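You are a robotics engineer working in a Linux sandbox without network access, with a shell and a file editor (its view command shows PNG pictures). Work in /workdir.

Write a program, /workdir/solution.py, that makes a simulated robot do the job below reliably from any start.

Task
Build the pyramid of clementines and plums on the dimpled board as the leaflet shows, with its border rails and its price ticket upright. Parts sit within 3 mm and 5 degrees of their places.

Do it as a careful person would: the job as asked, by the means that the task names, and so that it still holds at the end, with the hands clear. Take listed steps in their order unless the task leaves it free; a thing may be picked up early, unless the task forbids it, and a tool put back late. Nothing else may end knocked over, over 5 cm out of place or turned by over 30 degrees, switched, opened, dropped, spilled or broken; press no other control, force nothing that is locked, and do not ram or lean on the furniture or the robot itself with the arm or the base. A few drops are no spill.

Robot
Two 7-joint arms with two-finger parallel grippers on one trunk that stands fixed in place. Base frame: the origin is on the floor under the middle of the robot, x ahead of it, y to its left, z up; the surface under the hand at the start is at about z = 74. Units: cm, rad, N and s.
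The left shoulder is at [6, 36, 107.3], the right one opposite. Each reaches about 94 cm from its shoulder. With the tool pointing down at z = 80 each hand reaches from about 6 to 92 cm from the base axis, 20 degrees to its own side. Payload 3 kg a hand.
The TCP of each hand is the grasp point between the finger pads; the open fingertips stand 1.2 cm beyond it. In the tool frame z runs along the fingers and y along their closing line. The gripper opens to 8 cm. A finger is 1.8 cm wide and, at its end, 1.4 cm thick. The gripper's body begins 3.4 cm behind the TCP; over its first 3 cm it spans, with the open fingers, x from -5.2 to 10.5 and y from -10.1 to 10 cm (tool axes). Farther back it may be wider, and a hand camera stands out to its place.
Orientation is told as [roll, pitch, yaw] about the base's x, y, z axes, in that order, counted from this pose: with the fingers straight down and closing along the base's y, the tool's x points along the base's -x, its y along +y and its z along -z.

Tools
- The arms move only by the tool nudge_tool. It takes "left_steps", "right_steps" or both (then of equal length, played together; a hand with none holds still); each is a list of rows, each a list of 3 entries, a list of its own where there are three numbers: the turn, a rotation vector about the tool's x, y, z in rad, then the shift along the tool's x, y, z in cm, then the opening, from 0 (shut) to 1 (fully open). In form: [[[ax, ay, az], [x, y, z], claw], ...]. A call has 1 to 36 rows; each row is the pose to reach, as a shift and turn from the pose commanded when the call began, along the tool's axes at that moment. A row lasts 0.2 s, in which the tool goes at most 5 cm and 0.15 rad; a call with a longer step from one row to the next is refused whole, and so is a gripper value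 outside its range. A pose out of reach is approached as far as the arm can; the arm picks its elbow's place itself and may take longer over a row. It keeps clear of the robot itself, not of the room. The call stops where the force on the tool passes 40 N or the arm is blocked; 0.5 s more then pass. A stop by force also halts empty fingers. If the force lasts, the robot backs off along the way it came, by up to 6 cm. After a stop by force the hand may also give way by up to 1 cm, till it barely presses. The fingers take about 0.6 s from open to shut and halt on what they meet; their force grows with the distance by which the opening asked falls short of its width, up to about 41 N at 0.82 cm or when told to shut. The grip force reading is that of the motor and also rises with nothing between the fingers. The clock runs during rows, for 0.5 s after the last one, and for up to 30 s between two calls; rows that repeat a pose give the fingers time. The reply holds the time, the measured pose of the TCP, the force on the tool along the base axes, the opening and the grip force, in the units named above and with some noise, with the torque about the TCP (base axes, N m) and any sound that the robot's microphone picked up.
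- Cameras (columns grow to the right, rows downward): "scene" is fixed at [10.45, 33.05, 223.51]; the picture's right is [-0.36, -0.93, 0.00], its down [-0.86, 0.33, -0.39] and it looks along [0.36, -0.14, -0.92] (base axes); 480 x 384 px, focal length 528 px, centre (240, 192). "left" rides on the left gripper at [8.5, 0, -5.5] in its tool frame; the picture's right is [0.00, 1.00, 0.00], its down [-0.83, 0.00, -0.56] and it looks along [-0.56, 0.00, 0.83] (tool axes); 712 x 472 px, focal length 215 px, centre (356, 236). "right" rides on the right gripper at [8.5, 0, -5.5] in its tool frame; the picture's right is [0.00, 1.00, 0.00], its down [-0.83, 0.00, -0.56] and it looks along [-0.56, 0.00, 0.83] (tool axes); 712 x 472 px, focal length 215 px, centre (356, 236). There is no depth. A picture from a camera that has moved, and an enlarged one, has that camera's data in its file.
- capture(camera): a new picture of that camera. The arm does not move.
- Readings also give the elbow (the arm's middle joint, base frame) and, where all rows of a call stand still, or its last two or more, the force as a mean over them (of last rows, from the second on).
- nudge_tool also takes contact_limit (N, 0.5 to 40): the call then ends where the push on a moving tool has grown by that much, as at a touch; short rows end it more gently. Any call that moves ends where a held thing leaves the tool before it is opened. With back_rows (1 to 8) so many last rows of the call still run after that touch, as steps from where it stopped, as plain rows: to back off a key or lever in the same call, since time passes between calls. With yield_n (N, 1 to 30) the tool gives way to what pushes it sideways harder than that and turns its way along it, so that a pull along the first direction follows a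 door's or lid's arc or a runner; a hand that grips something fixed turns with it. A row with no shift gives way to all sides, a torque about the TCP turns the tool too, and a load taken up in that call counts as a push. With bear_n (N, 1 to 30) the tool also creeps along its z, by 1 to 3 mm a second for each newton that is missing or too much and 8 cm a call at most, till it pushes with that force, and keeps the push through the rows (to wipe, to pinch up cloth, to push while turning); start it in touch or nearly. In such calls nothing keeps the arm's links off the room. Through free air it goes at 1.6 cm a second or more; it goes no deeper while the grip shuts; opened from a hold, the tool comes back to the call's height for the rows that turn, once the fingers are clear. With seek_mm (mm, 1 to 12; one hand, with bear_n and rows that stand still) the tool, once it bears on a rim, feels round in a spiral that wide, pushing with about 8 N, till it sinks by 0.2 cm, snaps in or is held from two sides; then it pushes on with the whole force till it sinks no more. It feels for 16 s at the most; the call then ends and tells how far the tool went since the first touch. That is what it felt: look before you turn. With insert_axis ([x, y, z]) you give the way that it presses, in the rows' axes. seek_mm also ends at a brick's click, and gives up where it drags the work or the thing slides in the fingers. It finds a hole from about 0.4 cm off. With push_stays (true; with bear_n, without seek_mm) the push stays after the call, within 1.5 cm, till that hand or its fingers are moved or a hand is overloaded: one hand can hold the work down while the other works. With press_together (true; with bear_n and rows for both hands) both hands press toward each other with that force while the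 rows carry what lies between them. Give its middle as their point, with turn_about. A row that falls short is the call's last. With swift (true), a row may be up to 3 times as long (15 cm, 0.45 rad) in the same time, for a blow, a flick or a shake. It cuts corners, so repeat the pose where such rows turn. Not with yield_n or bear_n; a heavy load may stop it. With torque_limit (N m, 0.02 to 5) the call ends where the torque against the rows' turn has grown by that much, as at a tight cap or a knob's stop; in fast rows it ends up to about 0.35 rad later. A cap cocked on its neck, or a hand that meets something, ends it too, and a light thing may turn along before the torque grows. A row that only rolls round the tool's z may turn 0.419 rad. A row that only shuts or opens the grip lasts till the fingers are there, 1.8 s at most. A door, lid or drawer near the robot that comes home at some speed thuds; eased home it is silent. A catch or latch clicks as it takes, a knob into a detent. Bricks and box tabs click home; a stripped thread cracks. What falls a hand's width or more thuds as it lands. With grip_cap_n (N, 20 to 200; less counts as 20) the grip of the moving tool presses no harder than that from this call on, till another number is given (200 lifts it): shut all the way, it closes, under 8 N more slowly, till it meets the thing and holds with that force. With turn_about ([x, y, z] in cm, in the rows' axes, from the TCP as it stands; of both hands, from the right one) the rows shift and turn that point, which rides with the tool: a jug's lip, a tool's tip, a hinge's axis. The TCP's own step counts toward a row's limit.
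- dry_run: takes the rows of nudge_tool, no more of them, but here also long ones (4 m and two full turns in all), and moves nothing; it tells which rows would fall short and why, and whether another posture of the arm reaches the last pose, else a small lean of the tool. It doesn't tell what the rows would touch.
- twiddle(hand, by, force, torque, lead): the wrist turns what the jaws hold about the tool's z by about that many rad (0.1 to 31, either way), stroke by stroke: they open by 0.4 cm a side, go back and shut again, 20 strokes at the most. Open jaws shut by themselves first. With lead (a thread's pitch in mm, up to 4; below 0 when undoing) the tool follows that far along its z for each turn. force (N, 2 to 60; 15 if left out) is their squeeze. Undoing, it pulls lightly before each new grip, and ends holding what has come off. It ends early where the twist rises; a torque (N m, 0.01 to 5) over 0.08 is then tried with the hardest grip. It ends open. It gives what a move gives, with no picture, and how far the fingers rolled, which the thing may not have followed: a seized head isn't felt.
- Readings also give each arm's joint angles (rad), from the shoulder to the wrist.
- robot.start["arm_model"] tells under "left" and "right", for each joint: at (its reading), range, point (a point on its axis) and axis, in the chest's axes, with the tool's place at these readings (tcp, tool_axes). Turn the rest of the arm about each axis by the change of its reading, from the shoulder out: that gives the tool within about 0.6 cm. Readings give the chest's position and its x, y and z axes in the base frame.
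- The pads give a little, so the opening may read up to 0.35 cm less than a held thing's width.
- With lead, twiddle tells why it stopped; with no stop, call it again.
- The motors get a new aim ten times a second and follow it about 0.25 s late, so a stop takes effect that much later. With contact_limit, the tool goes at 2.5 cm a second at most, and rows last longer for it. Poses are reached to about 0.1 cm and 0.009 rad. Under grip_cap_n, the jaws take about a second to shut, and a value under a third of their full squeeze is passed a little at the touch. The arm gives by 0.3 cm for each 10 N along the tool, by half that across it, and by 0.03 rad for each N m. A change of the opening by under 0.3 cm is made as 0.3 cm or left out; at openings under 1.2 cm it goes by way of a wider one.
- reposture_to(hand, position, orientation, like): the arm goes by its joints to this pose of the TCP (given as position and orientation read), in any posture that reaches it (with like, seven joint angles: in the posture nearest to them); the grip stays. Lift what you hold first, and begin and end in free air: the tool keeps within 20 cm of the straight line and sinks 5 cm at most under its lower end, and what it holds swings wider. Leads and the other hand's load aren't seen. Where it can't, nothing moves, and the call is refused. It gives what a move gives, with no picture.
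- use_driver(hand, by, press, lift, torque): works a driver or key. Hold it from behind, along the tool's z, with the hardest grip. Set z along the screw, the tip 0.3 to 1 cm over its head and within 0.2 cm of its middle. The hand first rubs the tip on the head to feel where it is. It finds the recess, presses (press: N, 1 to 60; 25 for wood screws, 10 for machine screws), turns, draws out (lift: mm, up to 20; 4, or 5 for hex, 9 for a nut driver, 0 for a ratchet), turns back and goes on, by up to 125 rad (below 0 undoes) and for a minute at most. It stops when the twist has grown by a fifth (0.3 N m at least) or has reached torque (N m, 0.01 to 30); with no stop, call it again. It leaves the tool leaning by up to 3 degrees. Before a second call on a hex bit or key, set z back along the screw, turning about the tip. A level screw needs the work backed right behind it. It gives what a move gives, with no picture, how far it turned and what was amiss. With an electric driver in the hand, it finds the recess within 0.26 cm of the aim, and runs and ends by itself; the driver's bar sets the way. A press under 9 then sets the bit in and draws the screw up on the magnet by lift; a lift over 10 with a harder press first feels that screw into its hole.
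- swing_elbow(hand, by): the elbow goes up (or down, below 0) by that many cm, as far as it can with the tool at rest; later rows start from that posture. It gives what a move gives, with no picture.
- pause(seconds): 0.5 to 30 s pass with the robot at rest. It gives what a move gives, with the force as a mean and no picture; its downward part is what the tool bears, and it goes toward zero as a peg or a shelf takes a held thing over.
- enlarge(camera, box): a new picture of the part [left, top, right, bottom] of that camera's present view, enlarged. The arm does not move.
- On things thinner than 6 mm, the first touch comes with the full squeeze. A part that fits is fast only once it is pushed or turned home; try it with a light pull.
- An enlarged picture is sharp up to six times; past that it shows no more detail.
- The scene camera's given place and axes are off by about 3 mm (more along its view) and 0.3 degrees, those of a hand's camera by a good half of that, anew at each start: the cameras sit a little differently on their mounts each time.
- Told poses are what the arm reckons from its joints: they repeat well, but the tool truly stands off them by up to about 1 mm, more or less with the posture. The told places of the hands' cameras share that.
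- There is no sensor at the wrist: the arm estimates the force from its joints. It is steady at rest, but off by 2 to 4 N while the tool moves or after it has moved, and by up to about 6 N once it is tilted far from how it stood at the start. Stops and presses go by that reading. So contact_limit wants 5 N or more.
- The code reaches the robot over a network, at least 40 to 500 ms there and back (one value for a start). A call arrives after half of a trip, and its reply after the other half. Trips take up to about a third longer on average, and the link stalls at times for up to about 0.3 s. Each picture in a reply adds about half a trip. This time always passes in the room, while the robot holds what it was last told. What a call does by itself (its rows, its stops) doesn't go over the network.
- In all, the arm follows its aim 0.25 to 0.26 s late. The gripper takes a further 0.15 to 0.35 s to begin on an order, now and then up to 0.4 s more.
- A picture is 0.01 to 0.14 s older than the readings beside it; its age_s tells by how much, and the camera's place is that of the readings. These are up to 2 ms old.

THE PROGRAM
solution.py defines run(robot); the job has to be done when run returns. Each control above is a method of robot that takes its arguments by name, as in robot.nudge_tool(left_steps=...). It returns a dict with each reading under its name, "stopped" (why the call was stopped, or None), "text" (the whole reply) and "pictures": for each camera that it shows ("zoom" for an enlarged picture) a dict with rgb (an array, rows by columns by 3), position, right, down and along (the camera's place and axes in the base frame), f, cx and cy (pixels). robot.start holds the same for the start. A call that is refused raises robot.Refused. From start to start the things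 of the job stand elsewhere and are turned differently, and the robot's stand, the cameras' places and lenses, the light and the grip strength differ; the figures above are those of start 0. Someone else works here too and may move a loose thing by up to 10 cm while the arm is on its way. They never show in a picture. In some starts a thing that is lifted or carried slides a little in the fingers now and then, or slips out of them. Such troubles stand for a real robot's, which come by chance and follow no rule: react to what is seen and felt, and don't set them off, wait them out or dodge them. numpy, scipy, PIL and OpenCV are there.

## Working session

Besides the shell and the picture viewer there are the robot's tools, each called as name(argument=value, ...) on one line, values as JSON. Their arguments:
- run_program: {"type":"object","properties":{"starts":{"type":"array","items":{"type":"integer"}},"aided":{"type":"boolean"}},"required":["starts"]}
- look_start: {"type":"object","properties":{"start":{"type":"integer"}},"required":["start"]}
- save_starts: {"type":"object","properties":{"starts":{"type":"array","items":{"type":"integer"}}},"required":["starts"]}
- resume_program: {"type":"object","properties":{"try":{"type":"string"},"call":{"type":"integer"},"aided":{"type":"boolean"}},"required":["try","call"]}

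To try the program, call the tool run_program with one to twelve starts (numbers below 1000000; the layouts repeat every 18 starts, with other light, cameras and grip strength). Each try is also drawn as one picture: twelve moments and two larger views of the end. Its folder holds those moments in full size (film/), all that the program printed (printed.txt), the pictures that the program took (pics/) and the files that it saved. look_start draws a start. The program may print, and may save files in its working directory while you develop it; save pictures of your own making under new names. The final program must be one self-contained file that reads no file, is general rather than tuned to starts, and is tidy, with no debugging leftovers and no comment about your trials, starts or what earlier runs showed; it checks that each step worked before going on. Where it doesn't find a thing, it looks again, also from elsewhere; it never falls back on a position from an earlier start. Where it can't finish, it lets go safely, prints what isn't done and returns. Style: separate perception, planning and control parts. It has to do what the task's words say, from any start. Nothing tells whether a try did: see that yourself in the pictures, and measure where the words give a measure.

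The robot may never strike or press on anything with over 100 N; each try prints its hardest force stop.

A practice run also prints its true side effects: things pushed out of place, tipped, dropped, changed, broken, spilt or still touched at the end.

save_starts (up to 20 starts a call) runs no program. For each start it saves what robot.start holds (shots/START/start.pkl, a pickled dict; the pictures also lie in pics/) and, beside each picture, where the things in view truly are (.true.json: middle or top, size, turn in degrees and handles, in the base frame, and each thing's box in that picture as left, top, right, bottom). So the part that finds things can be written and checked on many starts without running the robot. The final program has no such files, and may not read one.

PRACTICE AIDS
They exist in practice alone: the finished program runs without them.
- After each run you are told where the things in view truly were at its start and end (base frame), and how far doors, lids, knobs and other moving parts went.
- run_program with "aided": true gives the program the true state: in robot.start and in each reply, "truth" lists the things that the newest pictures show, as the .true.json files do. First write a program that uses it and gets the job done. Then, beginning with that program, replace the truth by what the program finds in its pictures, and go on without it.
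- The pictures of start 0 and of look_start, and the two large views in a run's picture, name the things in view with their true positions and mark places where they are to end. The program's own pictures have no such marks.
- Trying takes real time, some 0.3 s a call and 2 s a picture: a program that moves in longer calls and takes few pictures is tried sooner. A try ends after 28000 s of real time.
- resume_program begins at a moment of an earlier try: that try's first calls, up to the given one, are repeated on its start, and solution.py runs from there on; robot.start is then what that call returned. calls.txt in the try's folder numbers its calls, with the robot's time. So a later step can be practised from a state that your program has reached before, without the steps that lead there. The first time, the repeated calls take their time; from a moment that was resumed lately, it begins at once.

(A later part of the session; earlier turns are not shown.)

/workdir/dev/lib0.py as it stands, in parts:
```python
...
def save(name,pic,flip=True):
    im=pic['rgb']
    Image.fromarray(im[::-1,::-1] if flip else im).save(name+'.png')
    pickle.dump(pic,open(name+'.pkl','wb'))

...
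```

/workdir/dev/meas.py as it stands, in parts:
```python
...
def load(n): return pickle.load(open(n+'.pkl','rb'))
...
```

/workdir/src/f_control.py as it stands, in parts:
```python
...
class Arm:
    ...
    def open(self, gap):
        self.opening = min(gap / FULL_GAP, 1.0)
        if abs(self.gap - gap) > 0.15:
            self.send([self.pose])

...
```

```bash
cd /workdir && python3 - <<'EOF'
import pickle,numpy as np
from PIL import Image
D=pickle.load(open('runs/013_start2/x1.pkl','rb'))
print(list(D)); print({k:v for k,v in D['liftz'].items() if k!='rgb'}); print({k:v for k,v in D['lift'].items() if k not in('rgb','truth')})
print([t for k in D if k!='board' for t in D[k].get('truth',[]) if 'ticket' in t['name']][:2])
ims=[D[k+'z']['rgb'][::-1,::-1][:,256:456] for k in ('gate','grip','lift','aside','above','down','left')]
top=np.hstack(ims); top=(255*(top/255.)**0.7).astype(np.uint8)
o=Image.new('RGB',(1424,944)); o.paste(Image.fromarray(top),(0,0)); o.paste(Image.fromarray(D['face']['rgb'][::-1,::-1]),(0,472)); o.paste(Image.fromarray(D['facez']['rgb'][::-1,::-1]),(712,472)); o.save('view/a.png')
EOF
```

```text
['gate', 'gatez', 'grip', 'gripz', 'lift', 'liftz', 'aside', 'asidez', 'above', 'abovez', 'down', 'downz', 'left', 'leftz', 'board', 'face', 'facez']
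{'position': array([70.  , 52.58, 89.27]), 'right': array([ 0.9955,  0.0941, -0.0042]), 'down': array([ 0.0801, -0.8212,  0.5651]), 'along': array([ 0.0498, -0.5628, -0.8251]), 'f': 375.1, 'cx': 356.0, 'cy': 185.3, 'age_s': 0.036}
{'position': array([69.98, 52.59, 89.28]), 'right': array([ 0.9955,  0.0944, -0.0043]), 'down': array([ 0.0803, -0.8211,  0.5652]), 'along': array([ 0.0499, -0.5629, -0.825 ]), 'f': 214.6, 'cx': 356.0, 'cy': 236.0, 'age_s': 0.022, 'tool': (array([70.79, 44.19, 83.82]), array([[-0.09365843,  0.99559331, -0.00469703],
       [ 0.99559987,  0.09364275, -0.00345506],
       [-0.003     , -0.00499996, -0.999983  ]])), 'gap': 0.34}
[]
```

View /workdir/view/a.png

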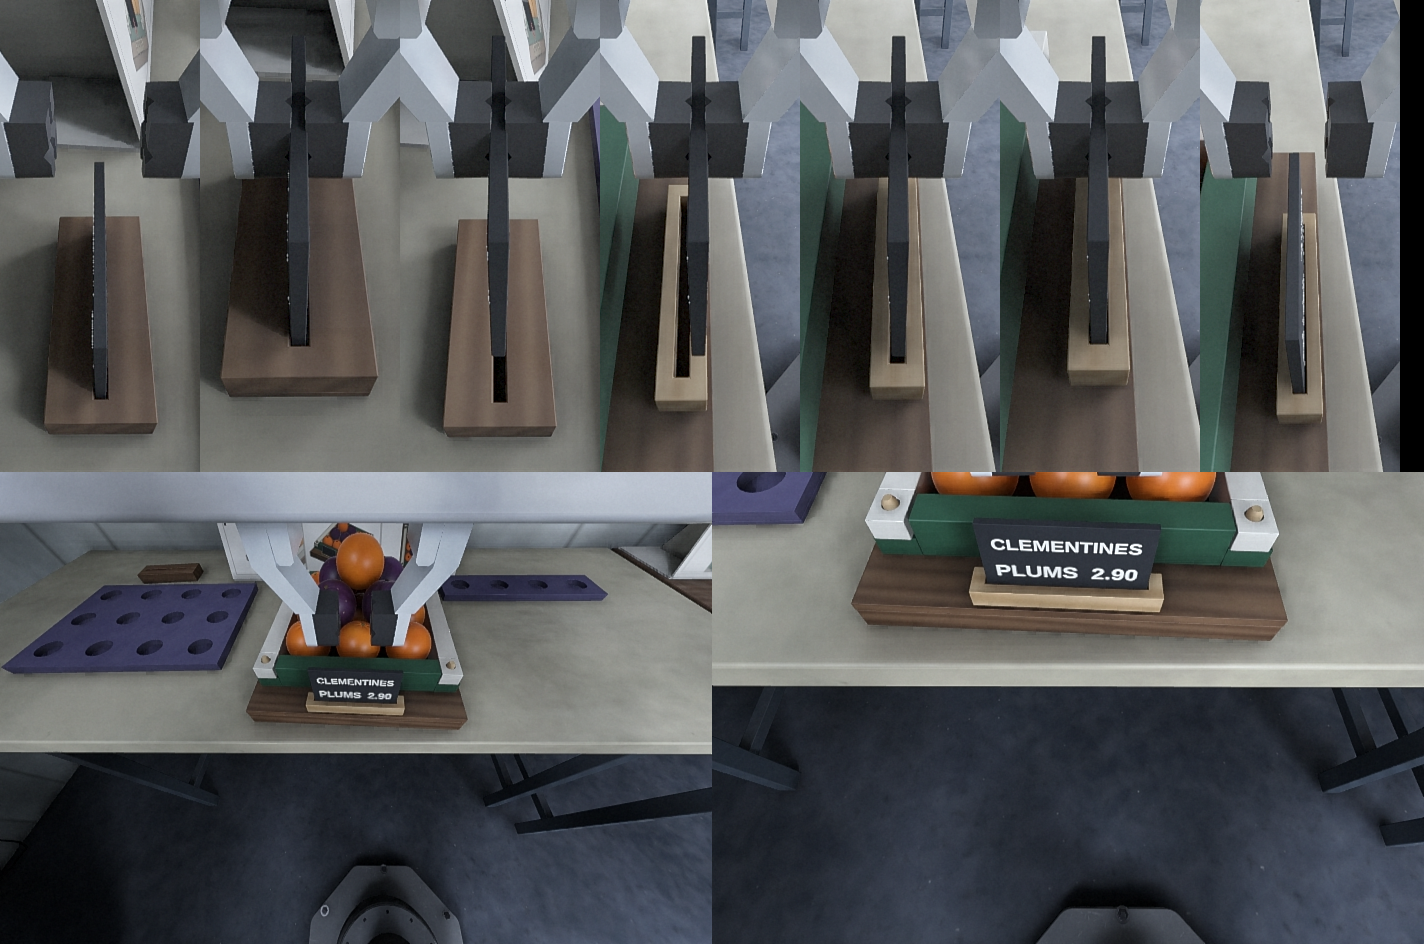

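```bash
cd /workdir && wc -l src/*.py dev/*.py && cat src/a_model.py
```

```text
   259 src/a_model.py
   288 src/b_vision.py
   221 src/c_search.py
   156 src/d_scene.py
   362 src/e_plan.py
    80 src/f_control.py
   402 src/g_task.py
    25 dev/ba.py
    24 dev/ba2.py
     5 dev/build.py
     5 dev/cap.py
    11 dev/h1.py
    63 dev/hooks.py
    10 dev/l1.py
    11 dev/l2.py
    36 dev/lib0.py
    41 dev/load.py
    24 dev/m1.py
    24 dev/m2.py
    27 dev/m3.py
    28 dev/m4.py
    36 dev/m5.py
    23 dev/meas.py
    18 dev/montage.py
    27 dev/p1.py
    15 dev/p2.py
    18 dev/p3.py
    26 dev/p4.py
    30 dev/t1.py
    25 dev/t2.py
     6 dev/t3.py
     8 dev/tile.py
    12 dev/v1.py
    32 dev/v2.py
    15 dev/v3.py
    26 dev/x1.py
  2419 total
"""Builds the fruit pyramid of the leaflet: green rails, white rails, nine clementines, four plums,
one clementine and the price ticket.  Lengths are in cm, angles in rad, places in the base frame."""
import functools
import itertools

import cv2
import numpy as np
from scipy.optimize import least_squares
from scipy.sparse.csgraph import dijkstra
from scipy.spatial.transform import Rotation

# ======================================================================================================
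# Model: poses, the shapes of the things and of the hand
# ======================================================================================================

X, Y, Z = np.eye(3)
FINGERS_DOWN = np.diag([-1.0, 1.0, -1.0])


def turn(vector):
    return Rotation.from_rotvec(vector).as_matrix()


def rotation_vector(axes):
    return Rotation.from_matrix(axes).as_rotvec()


def unit(v):
    return v / (np.linalg.norm(v, axis=-1, keepdims=True) + 1e-12)


def norm(v):
    return np.linalg.norm(v, axis=-1)


def ramp(x, zero, one):
    return np.clip((x - zero) / (one - zero), 0.0, 1.0)


def wrap(angle, period=2 * np.pi):
    return (angle + period / 2) % period - period / 2


class Pose:
    def __init__(self, p=(0, 0, 0), axes=None):
        self.p = np.array(p, float)
        self.R = np.eye(3) if axes is None else 1.5 * axes - 0.5 * axes @ axes.T @ axes  # kept orthonormal

    @staticmethod
    def level(x, y, z, yaw=0.0):
        return Pose((x, y, z), turn(Z * yaw))

    def __matmul__(self, other):
        return Pose(self.R @ other.p + self.p, self.R @ other.R)

    def inv(self):
        return Pose(-self.R.T @ self.p, self.R.T)

    def out(self, points):
        return np.asarray(points, float) @ self.R.T + self.p

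    def into(self, points):
        return (np.asarray(points, float) - self.p) @ self.R

    def shifted(self, shift):
        return Pose(self.p + shift, self.R)

    def changed(self, twist):
        """Shifted by twist[:3] and turned by twist[3:], both along its own axes."""
        return self @ Pose(twist[:3], turn(twist[3:]))

    @property
    def yaw(self):
        return float(np.arctan2(self.R[1, 0], self.R[0, 0]))

    @property
    def tilt(self):
        return float(np.arccos(np.clip(self.R[2, 2], -1, 1)))


@functools.lru_cache(None)
def unit_wire(*counts):
    edges = [np.roll(np.stack(np.broadcast_arrays(np.linspace(-1, 1, count), a, b), 1), axis, 1)
             for axis, count in enumerate(counts) for a in (-1, 1) for b in (-1, 1)]
    return np.unique(np.concatenate(edges), axis=0)


class Box:
    def __init__(self, pose, half):
        self.pose, self.half = pose, np.array(half, float)

    @staticmethod
    def span(x, y, z):
        low, high = np.array([sorted(x), sorted(y), sorted(z)], float).T
        return Box(Pose((low + high) / 2), (high - low) / 2)

    def placed(self, pose):
        return Box(pose @ self.pose, self.half)

    def wire(self, step):
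        """Points along the twelve edges."""
        return self.pose.out(self.half * unit_wire(*(2 * self.half / step + 2).astype(int)))

    def probes(self, step=999):
        """Points, and a radius, that stand for the solid where it pokes into another.  A sheet does so with its edges."""
        return self.wire(min(step, 2.0) if self.half.min() < 0.3 else step), 0

    def distance(self, points):
        x, y, z = np.moveaxis(np.abs(self.pose.into(points)) - self.half, -1, 0)
        outside = np.sqrt(np.maximum(x, 0) ** 2 + np.maximum(y, 0) ** 2 + np.maximum(z, 0) ** 2)
        return outside + np.minimum(np.maximum(np.maximum(x, y), z), 0)

    def hides(self, eye, points, grow):
        start, half = self.pose.into(eye), self.half + grow
        ray = self.pose.into(points) - start
        ray = np.where(np.abs(ray) < 1e-9, 1e-9, ray)
        a, b = (-half - start) / ray, (half - start) / ray
        enter, leave = np.minimum(a, b).max(-1), np.maximum(a, b).min(-1)
        return (enter < leave) & (enter < 1) & (leave > 0)


class Ball:
    def __init__(self, centre, radius):
        self.centre, self.radius = np.array(centre, float), radius

    def placed(self, pose):
        return Ball(pose.out(self.centre), self.radius)

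    def probes(self, step=None):
        return self.centre[None], self.radius

    def distance(self, points):
        return norm(points - self.centre) - self.radius

    def hides(self, eye, points, grow):
        ray = points - eye
        t = np.clip((ray @ (self.centre - eye)) / (ray * ray).sum(-1), 0, 1)
        return norm(eye + ray * t[..., None] - self.centre) < self.radius + grow


TABLE_Z = 74.0
TABLE_HALF, TABLE_THICK = (24.5, 60.0), 2.2
FRUIT_R = 2.5

# The board's frame: on the table under the middle dimple, x along the slot, y away from the slot.
BOARD_X, BOARD_Y, BOARD_TOP = (-11.2, 11.2), (-13.8, 11.2), 2.2
DIMPLE_PITCH, DIMPLE_R = 5.6, 1.28
PEG_AT, PEG_R, PEG_TOP = 9.4, 0.4, 5.5
SLOT_Y, SLOT_HALF, SLOT_BLOCK_HALF, SLOT_TOP, SLOT_FLOOR = -12.8, (4.07, 0.23), (4.8, 0.8), 3.4, 2.2

# A rail's, the ticket's and its holder's frame: in the middle of the foot, x along the length.
RAIL_HALF, RAIL_BODY, RAIL_SIDE, RAIL_TOP, HOLE_R = 10.6, 8.3, 1.0, 2.8, 0.46
TICKET_HALF, TICKET_TOP, TICKET_FOOT = (4.0, 0.17), 5.2, 0.4
HOLDER_HALF, HOLDER_TOP = (5.0, 2.0), 1.5

# The leaflet's frame: in the middle of its front foot, x towards the wall.
LEAFLET_HALF, LEAFLET_SLANT, LEAFLET_LEAN, LEAFLET_DEPTH = 21.05, 30.3, np.radians(20), 14.6
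LEAFLET_FACE = Pose((0, 0, 0.2), turn(Y * LEAFLET_LEAN))

FRUITS = ("clementine", "plum")
RAILS = ("green rail", "white rail")
DIMPLES = DIMPLE_PITCH * np.array(list(itertools.product((-1, 0, 1), repeat=2)), float)
PEGS = PEG_AT * np.array(list(itertools.product((-1, 1), repeat=2)), float)


def both(half):
    return -half, half


def rail_solids(tab):
    return [Box.span(both(RAIL_BODY), both(RAIL_SIDE), (0, RAIL_TOP)), Box.span(both(RAIL_HALF), both(RAIL_SIDE), tab)]


SOLIDS = {
    "table": [],
    "board": [Box.span(BOARD_X, BOARD_Y, (0, BOARD_TOP)),
              Box.span(both(SLOT_BLOCK_HALF[0]), SLOT_Y + np.array(both(SLOT_BLOCK_HALF[1])), (0, SLOT_TOP))]
    + [Box(Pose((x, y, PEG_TOP / 2)), (PEG_R, PEG_R, PEG_TOP / 2)) for x, y in PEGS],
    "green rail": rail_solids((0, RAIL_TOP / 2)),
    "white rail": rail_solids((RAIL_TOP / 2, RAIL_TOP)),
    "ticket": [Box.span(both(TICKET_HALF[0]), both(TICKET_HALF[1]), (0, TICKET_TOP))],
    "holder": [Box.span(both(HOLDER_HALF[0]), both(HOLDER_HALF[1]), (0, HOLDER_TOP))],
    "leaflet": [Box.span((0, 0.5), both(LEAFLET_HALF), (0, LEAFLET_SLANT)).placed(LEAFLET_FACE),
                Box.span((7.0, LEAFLET_DEPTH), both(13.0), (0, 18.5))],
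    "clementine": [Ball((0, 0, 0), FRUIT_R)],
    "plum": [Ball((0, 0, 0), FRUIT_R)],
}


class Thing:
    def __init__(self, kind, pose):
        self.kind, self.pose = kind, pose
        self.place = self.hold = None

    @property
    def solids(self):
        return [solid.placed(self.pose) for solid in SOLIDS[self.kind]]

    def gap_to(self, other):
        return min(solid.distance(points).min() - radius
                   for points, radius in (own.probes(1.0) for own in self.solids) for solid in other.solids)


def solids_of(things, but=None):
    return [solid for thing in things if thing is not but for solid in thing.solids]


class Place:
    """Where a part belongs, in the board's frame."""

    def __init__(self, kind, pose):
        self.kind, self.pose = kind, pose

    def miss(self, board, pose):
        """By what distance and angle a part at a pose is off this place; either of its ends may lie either way."""
        off = (board.pose @ self.pose).inv() @ pose
        return norm(off.p), 0.0 if self.kind in FRUITS else max(off.tilt, abs(wrap(off.yaw, np.pi)))


def leaflet_steps():
    """The places of each step of the leaflet, in its order.  The clementines beside the middles of the rails come
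    first, since the fingers need the corners empty for them."""
    first = BOARD_TOP + np.sqrt(FRUIT_R ** 2 - DIMPLE_R ** 2)
    rise = np.sqrt((2 * FRUIT_R) ** 2 - DIMPLE_PITCH ** 2 / 2)
    pockets = itertools.product(both(DIMPLE_PITCH / 2), repeat=2)
    return [[Place("green rail", Pose((0, y, BOARD_TOP))) for y in both(PEG_AT)],
            [Place("white rail", Pose.level(x, 0, BOARD_TOP, np.pi / 2)) for x in both(PEG_AT)],
            [Place("clementine", Pose((x, y, first))) for x, y in DIMPLES if (x == 0) != (y == 0)],
            [Place("clementine", Pose((x, y, first))) for x, y in DIMPLES if (x == 0) == (y == 0)],
            [Place("plum", Pose((x, y, first + rise))) for x, y in pockets],
            [Place("clementine", Pose((0, 0, first + 2 * rise)))],
            [Place("ticket", Pose((0, SLOT_Y, SLOT_FLOOR)))]]


STEPS = leaflet_steps()
PLACES = [place for step in STEPS for place in step]
WIDTH = {"green rail": 2 * RAIL_SIDE, "white rail": 2 * RAIL_SIDE, "ticket": 2 * TICKET_HALF[1],
         "clementine": 2 * FRUIT_R, "plum": 2 * FRUIT_R}

# The hand, in the tool frame, and the arm.
CAMERA_MOUNT = Pose((8.5, 0, -5.47), np.array([[0, 1, 0], [-0.8268, 0, -0.5625], [-0.5625, 0, 0.8268]]).T)
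FULL_GAP, FINGER_TIP = 8.0, 1.25
HAND_BODY = [Box.span(both(2.1), both(9.4), (-4.3, -3.3)), Box.span(both(2.2), both(10.1), (-11.0, -4.2))]
HAND_FITTINGS = [Box.span(both(1.6), both(9.3), (-13.6, -11.0)), Box.span((-5.3, 0), both(1.8), (-8.2, -4.3)),
                 Box.span((0, 8.0), both(0.7), (-10.0, -6.6)),
                 Box.span(both(1.7), both(1.3), (-2.5, 0.05)).placed(CAMERA_MOUNT)]
SHOULDER = np.array([6.0, 36.0, 107.3])
WRIST_BACK, WRIST_ASIDE, STRETCH, WRIST_TURN = 20.7, 8.8, (23.0, 71.0), np.radians((-197, 107))


def finger_solids(gap):
    """The fingers in the tool frame: the pad, and the shank that leads outwards from it."""
    parts = []
    for side in (-1, 1):
        inner = gap / 2
        parts.append(Box.span(both(0.9), (side * inner, side * (inner + 1.4)), (-0.6, FINGER_TIP)))
        knee = Pose((0, side * (inner + 1.4), 0.2), turn(X * side * 0.42))
        parts.append(Box.span(both(1.05), (0, -side * 1.1), (-3.7, 0)).placed(knee))
    return parts
```

```bash
cd /workdir && cat src/b_vision.py
```

```text
# ======================================================================================================
# Perception: pictures, colours and edges
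# ======================================================================================================

DARK_INSIDE = np.ones(3) / np.sqrt(3)
BRIGHT_INSIDE = -DARK_INSIDE
ANY_STEP = np.zeros(3)
GREEN_INSIDE = np.array([1.0, -1.0, 0.0]) * 2.0
RED_INSIDE = -GREEN_INSIDE
ORANGE_INSIDE = np.array([-1.0, 0.3, 0.7])
WARM_INSIDE = np.array([-1.0, -1.0, 2.0])


def told_pose(picture):
    return Pose(picture["position"], np.array([picture["right"], picture["down"], picture["along"]], float).T)


class Camera:
    """How far a hand camera sits off its told place, and the colour in which it sees the table top."""

    def __init__(self):
        self.offset = np.zeros(6)
        self.balance = np.ones(3, np.float32)


class View:
    """One picture of a hand camera."""

    def __init__(self, picture, camera, tool, gap):
        self.told, self.camera, self.f = told_pose(picture), camera, picture["f"]
        self.centre = np.array([picture["cx"], picture["cy"]]) - 0.5
        self.tool, self.hand = tool, [part.placed(tool) for part in finger_solids(gap) + HAND_BODY]
        self.image = cv2.GaussianBlur(np.asarray(picture["rgb"], np.float32), (0, 0), 0.7)
        self.image /= np.percentile(self.image[:410, :, 1], 75)
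        self.size = np.array(self.image.shape[1::-1])
        self.slopes = [cv2.Sobel(self.image, -1, 1 - k, k, ksize=3, scale=1 / 8) for k in (0, 1)]

    @property
    def pose(self):
        return self.told.changed(self.camera.offset)

    def project(self, points, pose=None):
        local = (pose or self.pose).into(points)
        return self.centre + self.f * local[..., :2] / np.maximum(local[..., 2:], 1e-3)

    def sees(self, points, solids=(), own=()):
        """Which points lie in the picture, hidden neither by the hand nor by solids nor by their own thing."""
        eye, pixels = self.pose.p, self.project(points)
        seen = ((pixels > 3) & (pixels < self.size - 4)).all(-1)
        for parts, grow in ((self.hand, 0.25), (solids, 0.12), (own, -0.04)):
            for part in parts:
                seen[seen] = ~part.hides(eye, points[seen], grow)
        return seen

    def sample(self, image, pixels):
        pixels = pixels.astype(np.float32)
        return cv2.remap(image, pixels[..., 0], pixels[..., 1], cv2.INTER_LINEAR, borderMode=cv2.BORDER_REPLICATE)

    def shade(self, name, pixels):
        """How much the pixels have the named colour, from 0 to 1; or their log brightness."""
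        logs = np.log(self.sample(self.image, pixels) / self.camera.balance + 0.04)
        light = logs[..., 1]
        red, blue = logs[..., 0] - light, logs[..., 2] - light
        if name == "light":
            return light
        if name == "clementine":
            return ramp(red, 0.22, 0.36) * ramp(red - blue, 0.55, 0.8)
        if name == "plum":
            return ramp(red, 0.08, 0.18) * ramp(blue, 0.12, 0.25)
        if name == "green rail":
            return ramp(red, -0.15, -0.3) * ramp(blue, 0.25, 0.12)
        if name == "brown":
            return ramp(red, 0.07, 0.14) * ramp(blue, 0.1, 0.02) * ramp(red - blue, 0.75, 0.55)
        if name == "table":
            return ramp(np.hypot(red, blue), 0.08, 0.04) * ramp(light, -1.2, -0.8)
        if name == "black":
            return ramp(light, -0.7, -1.1) * ramp(red, 0.1, 0.03) * ramp(blue, 0.4, 0.28)
        return ramp(np.hypot(red + 0.03, blue - 0.1), 0.2, 0.12) * ramp(light, -0.1, 0.25)

    def trace(self, points, tangents, outwards, cues, reach):
        """Looks across each model edge, up to reach cm, for the edge in the picture.
        Returns the edges' normals, the pixels found and how strong the edges are there."""
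        pixels = self.project(points)
        along = unit(self.project(points + 0.05 * tangents) - pixels)
        normals = along[:, ::-1] * [1, -1]
        normals *= np.where(((self.project(points + 0.05 * outwards) - pixels) * normals).sum(-1) < 0, -1, 1)[:, None]
        span = np.maximum(reach * self.f / self.pose.into(points)[:, 2], 2.0)
        steps = np.linspace(-1, 1, 41)
        line = pixels[:, None] + normals[:, None] * (span[:, None] * steps)[..., None]
        slope = sum(self.sample(self.slopes[k], line + side * along[:, None]) * normals[:, k, None, None]
                    for k in (0, 1) for side in (-1, 0, 1)) / (3 * self.camera.balance)
        grey = slope.mean(-1, keepdims=True)
        answer = np.where(cues.any(-1)[:, None], (slope * cues[:, None]).sum(-1), norm(grey + 2.5 * (slope - grey)))
        peaks = (answer[:, 1:-1] >= answer[:, :-2]) & (answer[:, 1:-1] > answer[:, 2:])
        best = 1 + np.argmax(peaks * answer[:, 1:-1] * np.exp(-steps[1:-1] ** 2), axis=1)
        rows = np.arange(len(points))
        strength = np.maximum(answer[rows, best], 0) * peaks[rows, best - 1]
        crest = np.maximum(answer - 0.7 * strength[:, None], 0)
        crest *= np.abs(steps - steps[best][:, None]) * span[:, None] < np.maximum(1.5, 0.06 * span[:, None])
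        middle = (crest * steps).sum(1) / (crest.sum(1) + 1e-9)
        return normals, pixels + normals * (middle * span)[:, None], strength


class Edges:
    """Points on a thing's edges, in its own frame.  An edge with two faces counts only as an outline."""

    def __init__(self):
        self.rows = np.zeros((0, 6, 3))

    def add(self, points, tangents, outwards, cue, faces=(0 * X, 0 * X)):
        self.rows = np.concatenate([self.rows, np.stack(np.broadcast_arrays(points, tangents, outwards, cue, *faces), 1)])
        return self

    def line(self, a, b, outward, cue, step, faces=(0 * X, 0 * X)):
        a, b = np.array(a, float), np.array(b, float)
        count = max(2, int(norm(b - a) / step))
        shares = (np.arange(count) + 0.75) / (count + 0.5)
        return self.add(a + shares[:, None] * (b - a), unit(b - a), outward, cue, faces)

    def rectangle(self, x, y, z, cue, step):
        for k, side in enumerate((-1, 1)):
            self.line((x[k], y[0], z), (x[k], y[1], z), side * X, cue, step)
            self.line((x[0], y[k], z), (x[1], y[k], z), side * Y, cue, step)
        return self

    def circle(self, centre, radius, cue, count):
        angles = np.arange(count) * 2 * np.pi / count
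        spokes = np.stack([np.cos(angles), np.sin(angles), 0 * angles], 1)
        return self.add(centre + radius * spokes, np.cross(Z, spokes), spokes, cue)

    def prism(self, profile, half, cue, step):
        """The outline of a profile (x, z; anticlockwise) that is drawn out along y."""
        corners = [np.array([x, 0, z], float) for x, z in profile]
        for before, a, b in zip(np.roll(corners, 1, 0), corners, np.roll(corners, -1, 0)):
            face, last = unit(np.cross(Y, b - a)), unit(np.cross(Y, a - before))
            for side in (-Y, Y):
                self.line(a + side * half, b + side * half, face + side, cue, step, (face, side))
            if last @ (b - a) < 0:
                self.line(a - Y * half, a + Y * half, face + last, cue, min(step, 0.3), (face, last))
        return self

    def facing(self, eye):
        sides = [((eye - self.rows[:, 0]) * self.rows[:, k]).sum(-1) for k in (4, 5)]
        return self.rows[sides[0] * sides[1] <= 0]


def oblong(half, top):
    return [(-half, 0), (half, 0), (half, top), (-half, top)]


def model_edges():
    board = Edges().prism(oblong(BOARD_X[1], BOARD_TOP), np.ptp(BOARD_Y) / 2, RED_INSIDE, 1.0)
    board.rows[:, 0, 1] += np.mean(BOARD_Y)
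    for x, y in DIMPLES:
        board.circle(np.array([x, y, BOARD_TOP]), DIMPLE_R, DARK_INSIDE, 24)
    for half, cue in ((SLOT_BLOCK_HALF, BRIGHT_INSIDE), (SLOT_HALF, DARK_INSIDE)):
        board.rectangle(both(half[0]), SLOT_Y + np.array(both(half[1])), SLOT_TOP, cue, 0.5)
    tab = RAIL_TOP / 2
    green = Edges().prism([(-RAIL_HALF, 0), (RAIL_HALF, 0), (RAIL_HALF, tab), (RAIL_BODY, tab), (RAIL_BODY, RAIL_TOP),
                           (-RAIL_BODY, RAIL_TOP), (-RAIL_BODY, tab), (-RAIL_HALF, tab)], RAIL_SIDE, GREEN_INSIDE, 0.4)
    white = Edges().rectangle(both(RAIL_HALF), both(RAIL_SIDE), RAIL_TOP, BRIGHT_INSIDE, 0.4)
    for x in both(PEG_AT):
        green.circle(np.array([x, 0, tab]), HOLE_R, DARK_INSIDE, 20)
        white.circle(np.array([x, 0, RAIL_TOP]), HOLE_R, DARK_INSIDE, 20)
    leaflet = Edges().line(*LEAFLET_FACE.out([-Y * LEAFLET_HALF, Y * LEAFLET_HALF]), -Z, BRIGHT_INSIDE, 0.7)
    for side in (-Y, Y):
        leaflet.line(*LEAFLET_FACE.out([side * LEAFLET_HALF, side * LEAFLET_HALF + Z * LEAFLET_SLANT]), side,
                     BRIGHT_INSIDE, 0.7)
    table = Edges().prism(oblong(TABLE_HALF[0], TABLE_THICK), TABLE_HALF[1], BRIGHT_INSIDE, 1.5)
    table.rows = table.rows[table.rows[:, 0, 0] < TABLE_HALF[0]]
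    table.rows[:, 0, 2] -= TABLE_THICK
    return {"board": board, "green rail": green, "white rail": white, "leaflet": leaflet, "table": table,
            "ticket": Edges().prism(oblong(TICKET_HALF[0], TICKET_TOP), TICKET_HALF[1], DARK_INSIDE, 0.25),
            "holder": Edges().prism(oblong(HOLDER_HALF[0], HOLDER_TOP), HOLDER_HALF[1], RED_INSIDE, 0.4)}


EDGES = model_edges()


def edges_from(thing, eye):
    """The rows (point, tangent, outward, cue) of the thing's edges as they face an eye."""
    eye = thing.pose.into(eye)
    if thing.kind not in FRUITS:
        return EDGES[thing.kind].facing(eye)
    share = min(FRUIT_R / norm(eye), 0.95)
    axes = np.linalg.svd(eye[None])[2][[1, 2, 0]]
    axes[1:] = np.cross(unit(eye), axes[0]), unit(eye)
    cue = ORANGE_INSIDE if thing.kind == "clementine" else ANY_STEP
    rows = Edges().circle(Z * FRUIT_R * share, FRUIT_R * np.sqrt(1 - share ** 2), cue, 48).rows
    rows[:, :3] = rows[:, :3] @ axes
    return rows


class Sighting:
    """The edges of one thing as they were traced in one view."""

    def __init__(self, thing, view, others, reach):
        rows = edges_from(thing, view.pose.p)
        own = [] if thing.kind in FRUITS else thing.solids
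        rows = rows[view.sees(thing.pose.out(rows[:, 0]), solids_of(others, thing), own)]
        self.view, self.points, self.count = view, thing.pose.out(rows[:, 0]), len(rows)
        if self.count:
            self.normals, self.pixels, strength = view.trace(
                self.points, rows[:, 1] @ thing.pose.R.T, rows[:, 2] @ thing.pose.R.T, rows[:, 3], reach)
            self.weights = ramp(strength, 0.01, 0.03)
            self.scale = view.f / view.pose.into(self.points)[:, 2]

    def misses(self, motion, camera_pose):
        """How many pixels each model edge lies off the traced one once the thing has made a motion."""
        return ((self.view.project(motion.out(self.points), camera_pose) - self.pixels) * self.normals).sum(-1)


ON_A_LEVEL = (3.0, 3.0, 1e-3, 1e-4, 1e-4, 0.3)
NO_TURN = (1e-4, 1e-4, 1e-4)
REACHES = (0.7, 0.45, 0.25, 0.15)


def fit(thing, views, others, freedom=ON_A_LEVEL, reaches=REACHES, riders=()):
    """Moves the thing, with its riders, onto its edges in the views; freedom tells how far it may well be off along
    and about its own axes.  Returns the share of the edge points in sight that were found, and their number."""
    members = [thing, *riders]
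    start, freedom, twist = thing.pose, np.array(freedom), np.zeros(6)
    seats = [start.inv() @ member.pose for member in members]
    for reach in reaches:
        sightings = [s for s in (Sighting(m, view, others, reach) for m in members for view in views) if s.count]
        if sum(s.count for s in sightings) < 8:
            return 0.0, 0
        weights = np.concatenate([s.weights for s in sightings])
        scales = np.concatenate([s.scale for s in sightings])
        eyes, back = [s.view.pose for s in sightings], thing.pose.inv()

        def misses(t):
            motion = start.changed(t) @ back
            return np.concatenate([s.misses(motion, eye) for s, eye in zip(sightings, eyes)])

        for _ in range(4):
            miss = misses(twist)
            slopes = np.stack([(misses(twist + d) - miss) * 1e4 for d in np.eye(6) * 1e-4], 1)
            trust = weights * np.minimum(scales / 6, 1) ** 2 / (1 + (miss / np.maximum(0.5, 0.25 * reach * scales)) ** 2) ** 2
            twist = twist - np.linalg.solve(slopes.T * trust @ slopes + np.diag(freedom ** -2),
                                            slopes.T * trust @ miss + twist / freedom ** 2)
        for member, seat in zip(members, seats):
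            member.pose = start.changed(twist) @ seat
    found = weights * (np.abs(misses(twist)) < np.maximum(1.0 if len(views) == 1 else 1.4, 0.07 * scales))
    return float(np.average(found, weights=scales ** 2)), len(found)


def refit(thing, views, others, freedom, nudges, reaches=REACHES, riders=()):
    """Like fit, but starts again from nudged poses as long as the edges are not found well.  Keeps the best fit."""
    members = [thing, *riders]
    start, seats = thing.pose, [thing.pose.inv() @ member.pose for member in members]
    best, pose = 0.0, start
    for nudge in [np.zeros(6), *nudges]:
        for member, seat in zip(members, seats):
            member.pose = start.changed(np.array(nudge, float)) @ seat
        support, count = fit(thing, views, others, freedom, reaches, riders)
        if count > 12 and support > best + 0.05:
            best, pose = support, thing.pose
        if best > 0.75:
            break
    for member, seat in zip(members, seats):
        member.pose = pose @ seat
    return best


def calibrate(camera, board, views, others):
    """Finds how the camera sits on its mount from views of the board with the hand turned differently.
    The unknowns are the camera's offset, the board's x, y and yaw, and the arm's own error in each view."""
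    doubt = np.array([0.1, 0.1, 0.25, 0.005, 0.005, 0.004, 3.0, 3.0, 0.3] + [0.06, 0.06, 0.06] * len(views))
    start, state = board.pose, np.concatenate([camera.offset, np.zeros(len(doubt) - 6)])
    own = [start] * len(views)
    for reach in (0.6, 0.3, 0.15):
        sightings = [Sighting(Thing("board", pose), view, [o for o in others if o is not board], reach)
                     for pose, view in zip(own, views)]

        def poses(s):
            return [(start @ Pose.level(s[6], s[7], 0, s[8])).shifted(error) for error in s[9:].reshape(-1, 3)]

        def misses(s):
            parts = [g.misses(new @ old.inv(), g.view.told.changed(s[:6])) * g.weights
                     for g, new, old in zip(sightings, poses(s), own) if g.count]
            return np.concatenate(parts + [1.2 * s / doubt])

        state = least_squares(misses, state, x_scale=doubt, loss="soft_l1", f_scale=0.4).x
        camera.offset, own = state[:6], poses(state)
    board.pose = start @ Pose.level(state[6], state[7], 0, state[8])
```

```bash
cd /workdir && cat src/c_search.py
```

```text
# ======================================================================================================
# Perception: searching the table for things
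# ======================================================================================================

class Chart:
    """What some views show of level planes over a part of the room, as maps with rows along x."""

    def __init__(self, views, low, high, cell, solids=()):
        self.views, self.low, self.cell, self.solids = views, np.array(low, float), cell, solids
        self.x, self.y = np.meshgrid(np.arange(low[0], high[0], cell), np.arange(low[1], high[1], cell), indexing="ij")
        self.planes = {}

    def plane(self, z):
        if z not in self.planes:
            points = np.stack([self.x, self.y, np.full_like(self.x, z)], -1)
            self.planes[z] = []
            for view in self.views:
                coarse = view.sees(points[::2, ::2], self.solids)
                seen = coarse.repeat(2, 0).repeat(2, 1)[:self.x.shape[0], :self.x.shape[1]]
                weight = seen * (30 / norm(points - view.pose.p)) ** 4
                self.planes[z].append((view, view.project(points), weight))
        return self.planes[z]

    def map(self, name, z, unseen=0.0):
        total, weights = 1e-4 * unseen, 1e-4
        for view, pixels, weight in self.plane(z):
            total, weights = total + weight * view.shade(name, pixels), weights + weight
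        return (total / weights).astype(np.float32)

    def pits(self, z, radius):
        """How much darker a disc is than the ring around it."""
        light = self.map("light", z)
        return ramp(self.correlate(light, [(ring(1.5 * radius), 1), (ring(0.65 * radius), -1)]), 0.03, 0.3)

    def correlate(self, image, groups, yaw=0.0):
        """At each cell, the weighted sum of the image's means over groups of points around it."""
        size = int(max(norm(points).max() for points, _ in groups) / self.cell) + 2
        kernel = np.zeros((2 * size + 1, 2 * size + 1), np.float32)
        for points, weight in groups:
            cells = np.rint(points @ turn(Z * yaw)[:2, :2].T / self.cell).astype(int) + size
            np.add.at(kernel, (cells[:, 0], cells[:, 1]), weight / len(points))
        return cv2.filter2D(image.astype(np.float32), -1, kernel, borderType=cv2.BORDER_CONSTANT)

    def match(self, layers, yaws, z, count=1, apart=1.5):
        """The best level poses for a template of layers (map, groups), each with its score."""
        best, best_yaw = np.full(self.x.shape, -np.inf), np.zeros(self.x.shape)
        for yaw in yaws:
            score = sum(self.correlate(image, groups, yaw) for image, groups in layers)
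            best_yaw[score > best] = yaw
            best = np.maximum(best, score)
        found = []
        for _ in range(count):
            at = np.unravel_index(np.argmax(best), best.shape)
            found.append((float(best[at]), Pose.level(self.x[at], self.y[at], z, best_yaw[at])))
            best[np.hypot(self.x - self.x[at], self.y - self.y[at]) < apart] = -np.inf
        return found


def patch(x, y, step=0.25):
    spans = [np.linspace(a, b, int((b - a) / step) + 1) for a, b in (x, y)]
    return np.stack(np.meshgrid(*spans), -1).reshape(-1, 2)


def frame(x, y, inner, outer, step=0.25):
    """The points between two distances outside a rectangle (inside it, where they are below 0)."""
    points = patch((x[0] - outer, x[1] + outer), (y[0] - outer, y[1] + outer), step)
    return points[(np.abs(points - [np.mean(x), np.mean(y)]) - [np.ptp(x) / 2, np.ptp(y) / 2]).max(-1) >= inner]


def ring(radius):
    angles = np.arange(24) * np.pi / 12
    return radius * np.stack([np.cos(angles), np.sin(angles)], 1)


def disc(radius):
    points = patch(both(radius), both(radius))
    return points[norm(points) <= radius]


def degrees(first, last, step):
    return np.radians(np.arange(first, last + 1e-6, step))


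def find_table(views):
    """The table top is brighter than what lies beyond its front and its ends."""
    chart = Chart(views, (0, -110), (125, 110), 1.0)
    light = chart.map("light", TABLE_Z, -1.0)
    depth, width = TABLE_HALF
    groups = []
    for side in (-1, 1):
        groups.append((patch(-depth + side * np.array([1.5, 1.5]), both(width), 1.0), side))
        groups += [(patch((-depth, depth / 2), (end - np.sign(end) * side * 1.5,) * 2, 1.0), side / 2) for end in both(width)]
    score, pose = chart.match([(light, groups)], degrees(-20, 20, 1), TABLE_Z)[0]
    table = Thing("table", pose)
    return table if score > 0.5 and fit(table, views, [], reaches=(2.0, 1.2, 0.6, 0.3))[0] > 0.4 else None


def set_balance(view, table):
    """The commonest colour on the table top is its own."""
    points = patch((1 - TABLE_HALF[0], 6), both(TABLE_HALF[1] - 1), 0.5)
    points = table.pose.out(np.column_stack([points, 0 * points[:, 0]]))
    logs = np.log(view.sample(view.image, view.project(points[view.sees(points)])[None])[0] + 1e-3)
    logs = logs[logs[:, 1] > np.median(logs[:, 1]) - 0.1]
    chroma = logs - logs[:, 1:2]
    tint = np.median(chroma, axis=0)
    for share in (60, 40, 30):
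        off = norm(chroma - tint)
        tint = np.median(chroma[off <= np.percentile(off, share)], axis=0)
    view.camera.balance = np.exp(tint)


def table_chart(views, table, cell=0.25, solids=()):
    corners = table.pose.out([(x, y, 0) for x in both(TABLE_HALF[0]) for y in both(TABLE_HALF[1])])
    return Chart(views, corners.min(0)[:2] - 1, corners.max(0)[:2] + 1, cell, solids)


def find_leaflet(views, table):
    """The leaflet's foot is where its paper begins to hide the table top."""
    chart = table_chart(views, table, 0.5)
    wide, sides = both(LEAFLET_HALF - 0.5), np.array([0, LEAFLET_HALF + 1.5])
    beside = np.concatenate([patch((-1.5, 1.5), both(1.0)) + side * sides for side in (-1, 1)])
    layers = [(chart.map("white", TABLE_Z), [(patch((0.5, 3), wide), 1), (patch((-2.5, -0.5), wide), -1), (beside, -0.5)]),
              (chart.map("table", TABLE_Z), [(patch((0.5, 8), wide), -1), (patch((-1.5, -0.5), wide), 0.5), (beside, 0.5)])]
    best = None
    for _, pose in chart.match(layers, [table.pose.yaw], TABLE_Z, 4, 1.5):
        leaflet = Thing("leaflet", pose)
        support = fit(leaflet, views, [], ON_A_LEVEL[:5] + (1e-4,), (1.5, 1.0, 0.5, 0.3))[0]
        if support > (best[0] + 0.05 if best else 0.3) and table.pose.into(leaflet.pose.p)[0] > 0:
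            best = support, leaflet


def find_board(views, table, others, places=()):
    """The board, by its dimples and by the rails among the places that are filled."""
    chart = table_chart(views, table, solids=solids_of(others))
    top = TABLE_Z + BOARD_TOP
    layers = [(chart.pits(top, DIMPLE_R) * chart.map("brown", top), [(DIMPLES, 1)])]
    bar = np.pad(patch(both(RAIL_BODY), both(0.7)), ((0, 0), (0, 1)))
    layers += [(chart.map(place.kind, top + RAIL_TOP), [(place.pose.out(bar)[:, :2], 0.25)])
               for place in places if place.kind in RAILS]
    score, pose = chart.match(layers, degrees(0, 358 if places else 88, 2), TABLE_Z)[0]
    tries = []
    for quarter in range(4):
        board = Thing("board", pose @ Pose.level(0, 0, 0, quarter * np.pi / 2))
        riders = [Thing(place.kind, board.pose @ place.pose) for place in places]
        tries.append((fit(board, views, others + riders + [board], riders=riders)[0], board))
    support, board = max(tries, key=lambda t: t[0])
    return board if score > 0.3 and support > 0.5 else None


def find_rails(kind, count, views, table, others):
    chart = table_chart(views, table, solids=[s for other in others if other.kind == "leaflet" for s in other.solids])
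    top = TABLE_Z + RAIL_TOP
    length = RAIL_BODY if kind == "green rail" else RAIL_HALF
    colour = chart.map(kind, top)
    pits = chart.pits(top if kind == "white rail" else TABLE_Z + RAIL_TOP / 2, HOLE_R * 1.1)
    layers = [(colour, [(patch(both(length - 0.2), both(0.8)), 1), (frame(both(RAIL_HALF), both(RAIL_SIDE), 0.4, 1.0), -0.6)]),
              (pits, [(np.array([[-PEG_AT, 0], [PEG_AT, 0]]), 0.3)])]
    found = []
    for score, pose in chart.match(layers, degrees(0, 178, 2), TABLE_Z, count + 4, 2.5):
        rail = Thing(kind, pose)
        if score > 0.6 and len(found) < count and fit(rail, views, others + found)[0] > 0.55 \
                and all(rail.gap_to(other) > -0.3 for other in others + found if other.kind in RAILS):
            found.append(rail)
    return found


def colour_share(fruit, views, others):
    """How much of the fruit's visible face has its colour; near views count most.  1 if next to none is visible."""
    total = weight = 1e-12
    for view in views:
        rim, to_eye = edges_from(fruit, view.pose.p)[::3, 0], view.pose.p - fruit.pose.p
        face = np.concatenate([unit(rim * share + unit(to_eye) * (1 - share) * 2) for share in (0.3, 0.5, 0.7)])
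        face = fruit.pose.p + FRUIT_R * face
        face = face[view.sees(face, solids_of(others, fruit))]
        if len(face) > 5:
            total += view.shade(fruit.kind, view.project(face)[None]).sum() / norm(to_eye) ** 4
            weight += len(face) / norm(to_eye) ** 4
    return total / weight


def find_fruits(kind, count, views, table, others, heights=(2.8,)):
    """Up to count fruits of a kind, besides those among the others."""
    chart = table_chart(views, table, 0.4, [s for other in others if other.kind == "leaflet" for s in other.solids])
    guesses = []
    for height in heights:
        layers = [(chart.map(kind, TABLE_Z + height), [(disc(2.5), 1), (ring(3.4), -0.25)])]
        guesses += chart.match(layers, [0.0], TABLE_Z + height, 20, 3.0)
    found = []
    for score, pose in sorted(guesses, key=lambda guess: -guess[0]):
        known = [other for other in others + found if other.kind in FRUITS]
        if score < 0.45 or len(found) == count or any(norm(pose.p - other.pose.p) < 3.0 for other in known):
            continue
        fruit = Thing(kind, pose)
        support, number = fit(fruit, views, others + found, (1.0, 1.0, 1.0) + NO_TURN, (1.0,) + REACHES)
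        if support > 0.5 and number > 15 and colour_share(fruit, views, others + found) > 0.6 \
                and fruit.pose.p[2] > TABLE_Z + 1.8 and all(norm(fruit.pose.p - other.pose.p) > 4.3 for other in known):
            found.append(fruit)
    return found


def find_ticket(views, table, others):
    """The ticket and the holder that it stands in."""
    chart = table_chart(views, table, solids=[s for other in others for s in other.solids])
    x, y = both(HOLDER_HALF[0]), both(HOLDER_HALF[1])
    face = patch(both(TICKET_HALF[0] - 0.2), (0, 0))
    layers = [(chart.map("brown", TABLE_Z + HOLDER_TOP, 0.3), [(frame(x, y, -0.9, -0.1), 1), (frame(x, y, 1.0, 2.0), -1)])]
    beyond = np.array([(end, 0) for end in both(TICKET_HALF[0] + 2.0)])
    layers += [(chart.map("black", TABLE_Z + height, 0.2), [(face, 0.3), (beyond, -0.3)]) for height in (2.0, 3.6, 5.2)]
    layers += [(chart.map("black", TABLE_Z + 6.5), [(face, -0.3)])]
    best = None
    for _, pose in chart.match(layers, degrees(0, 177, 3), TABLE_Z, 4, 1.0):
        holder, ticket = Thing("holder", pose), Thing("ticket", pose.shifted(Z * TICKET_FOOT))
        support = fit(holder, views, others + [ticket])[0]
        ticket.pose = holder.pose.shifted(Z * TICKET_FOOT)
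        support = min(support, fit(ticket, views, others + [holder])[0])
        if support > (best[0] if best else 0.4):
            best = support, ticket, holder
    return best and best[1:]
```

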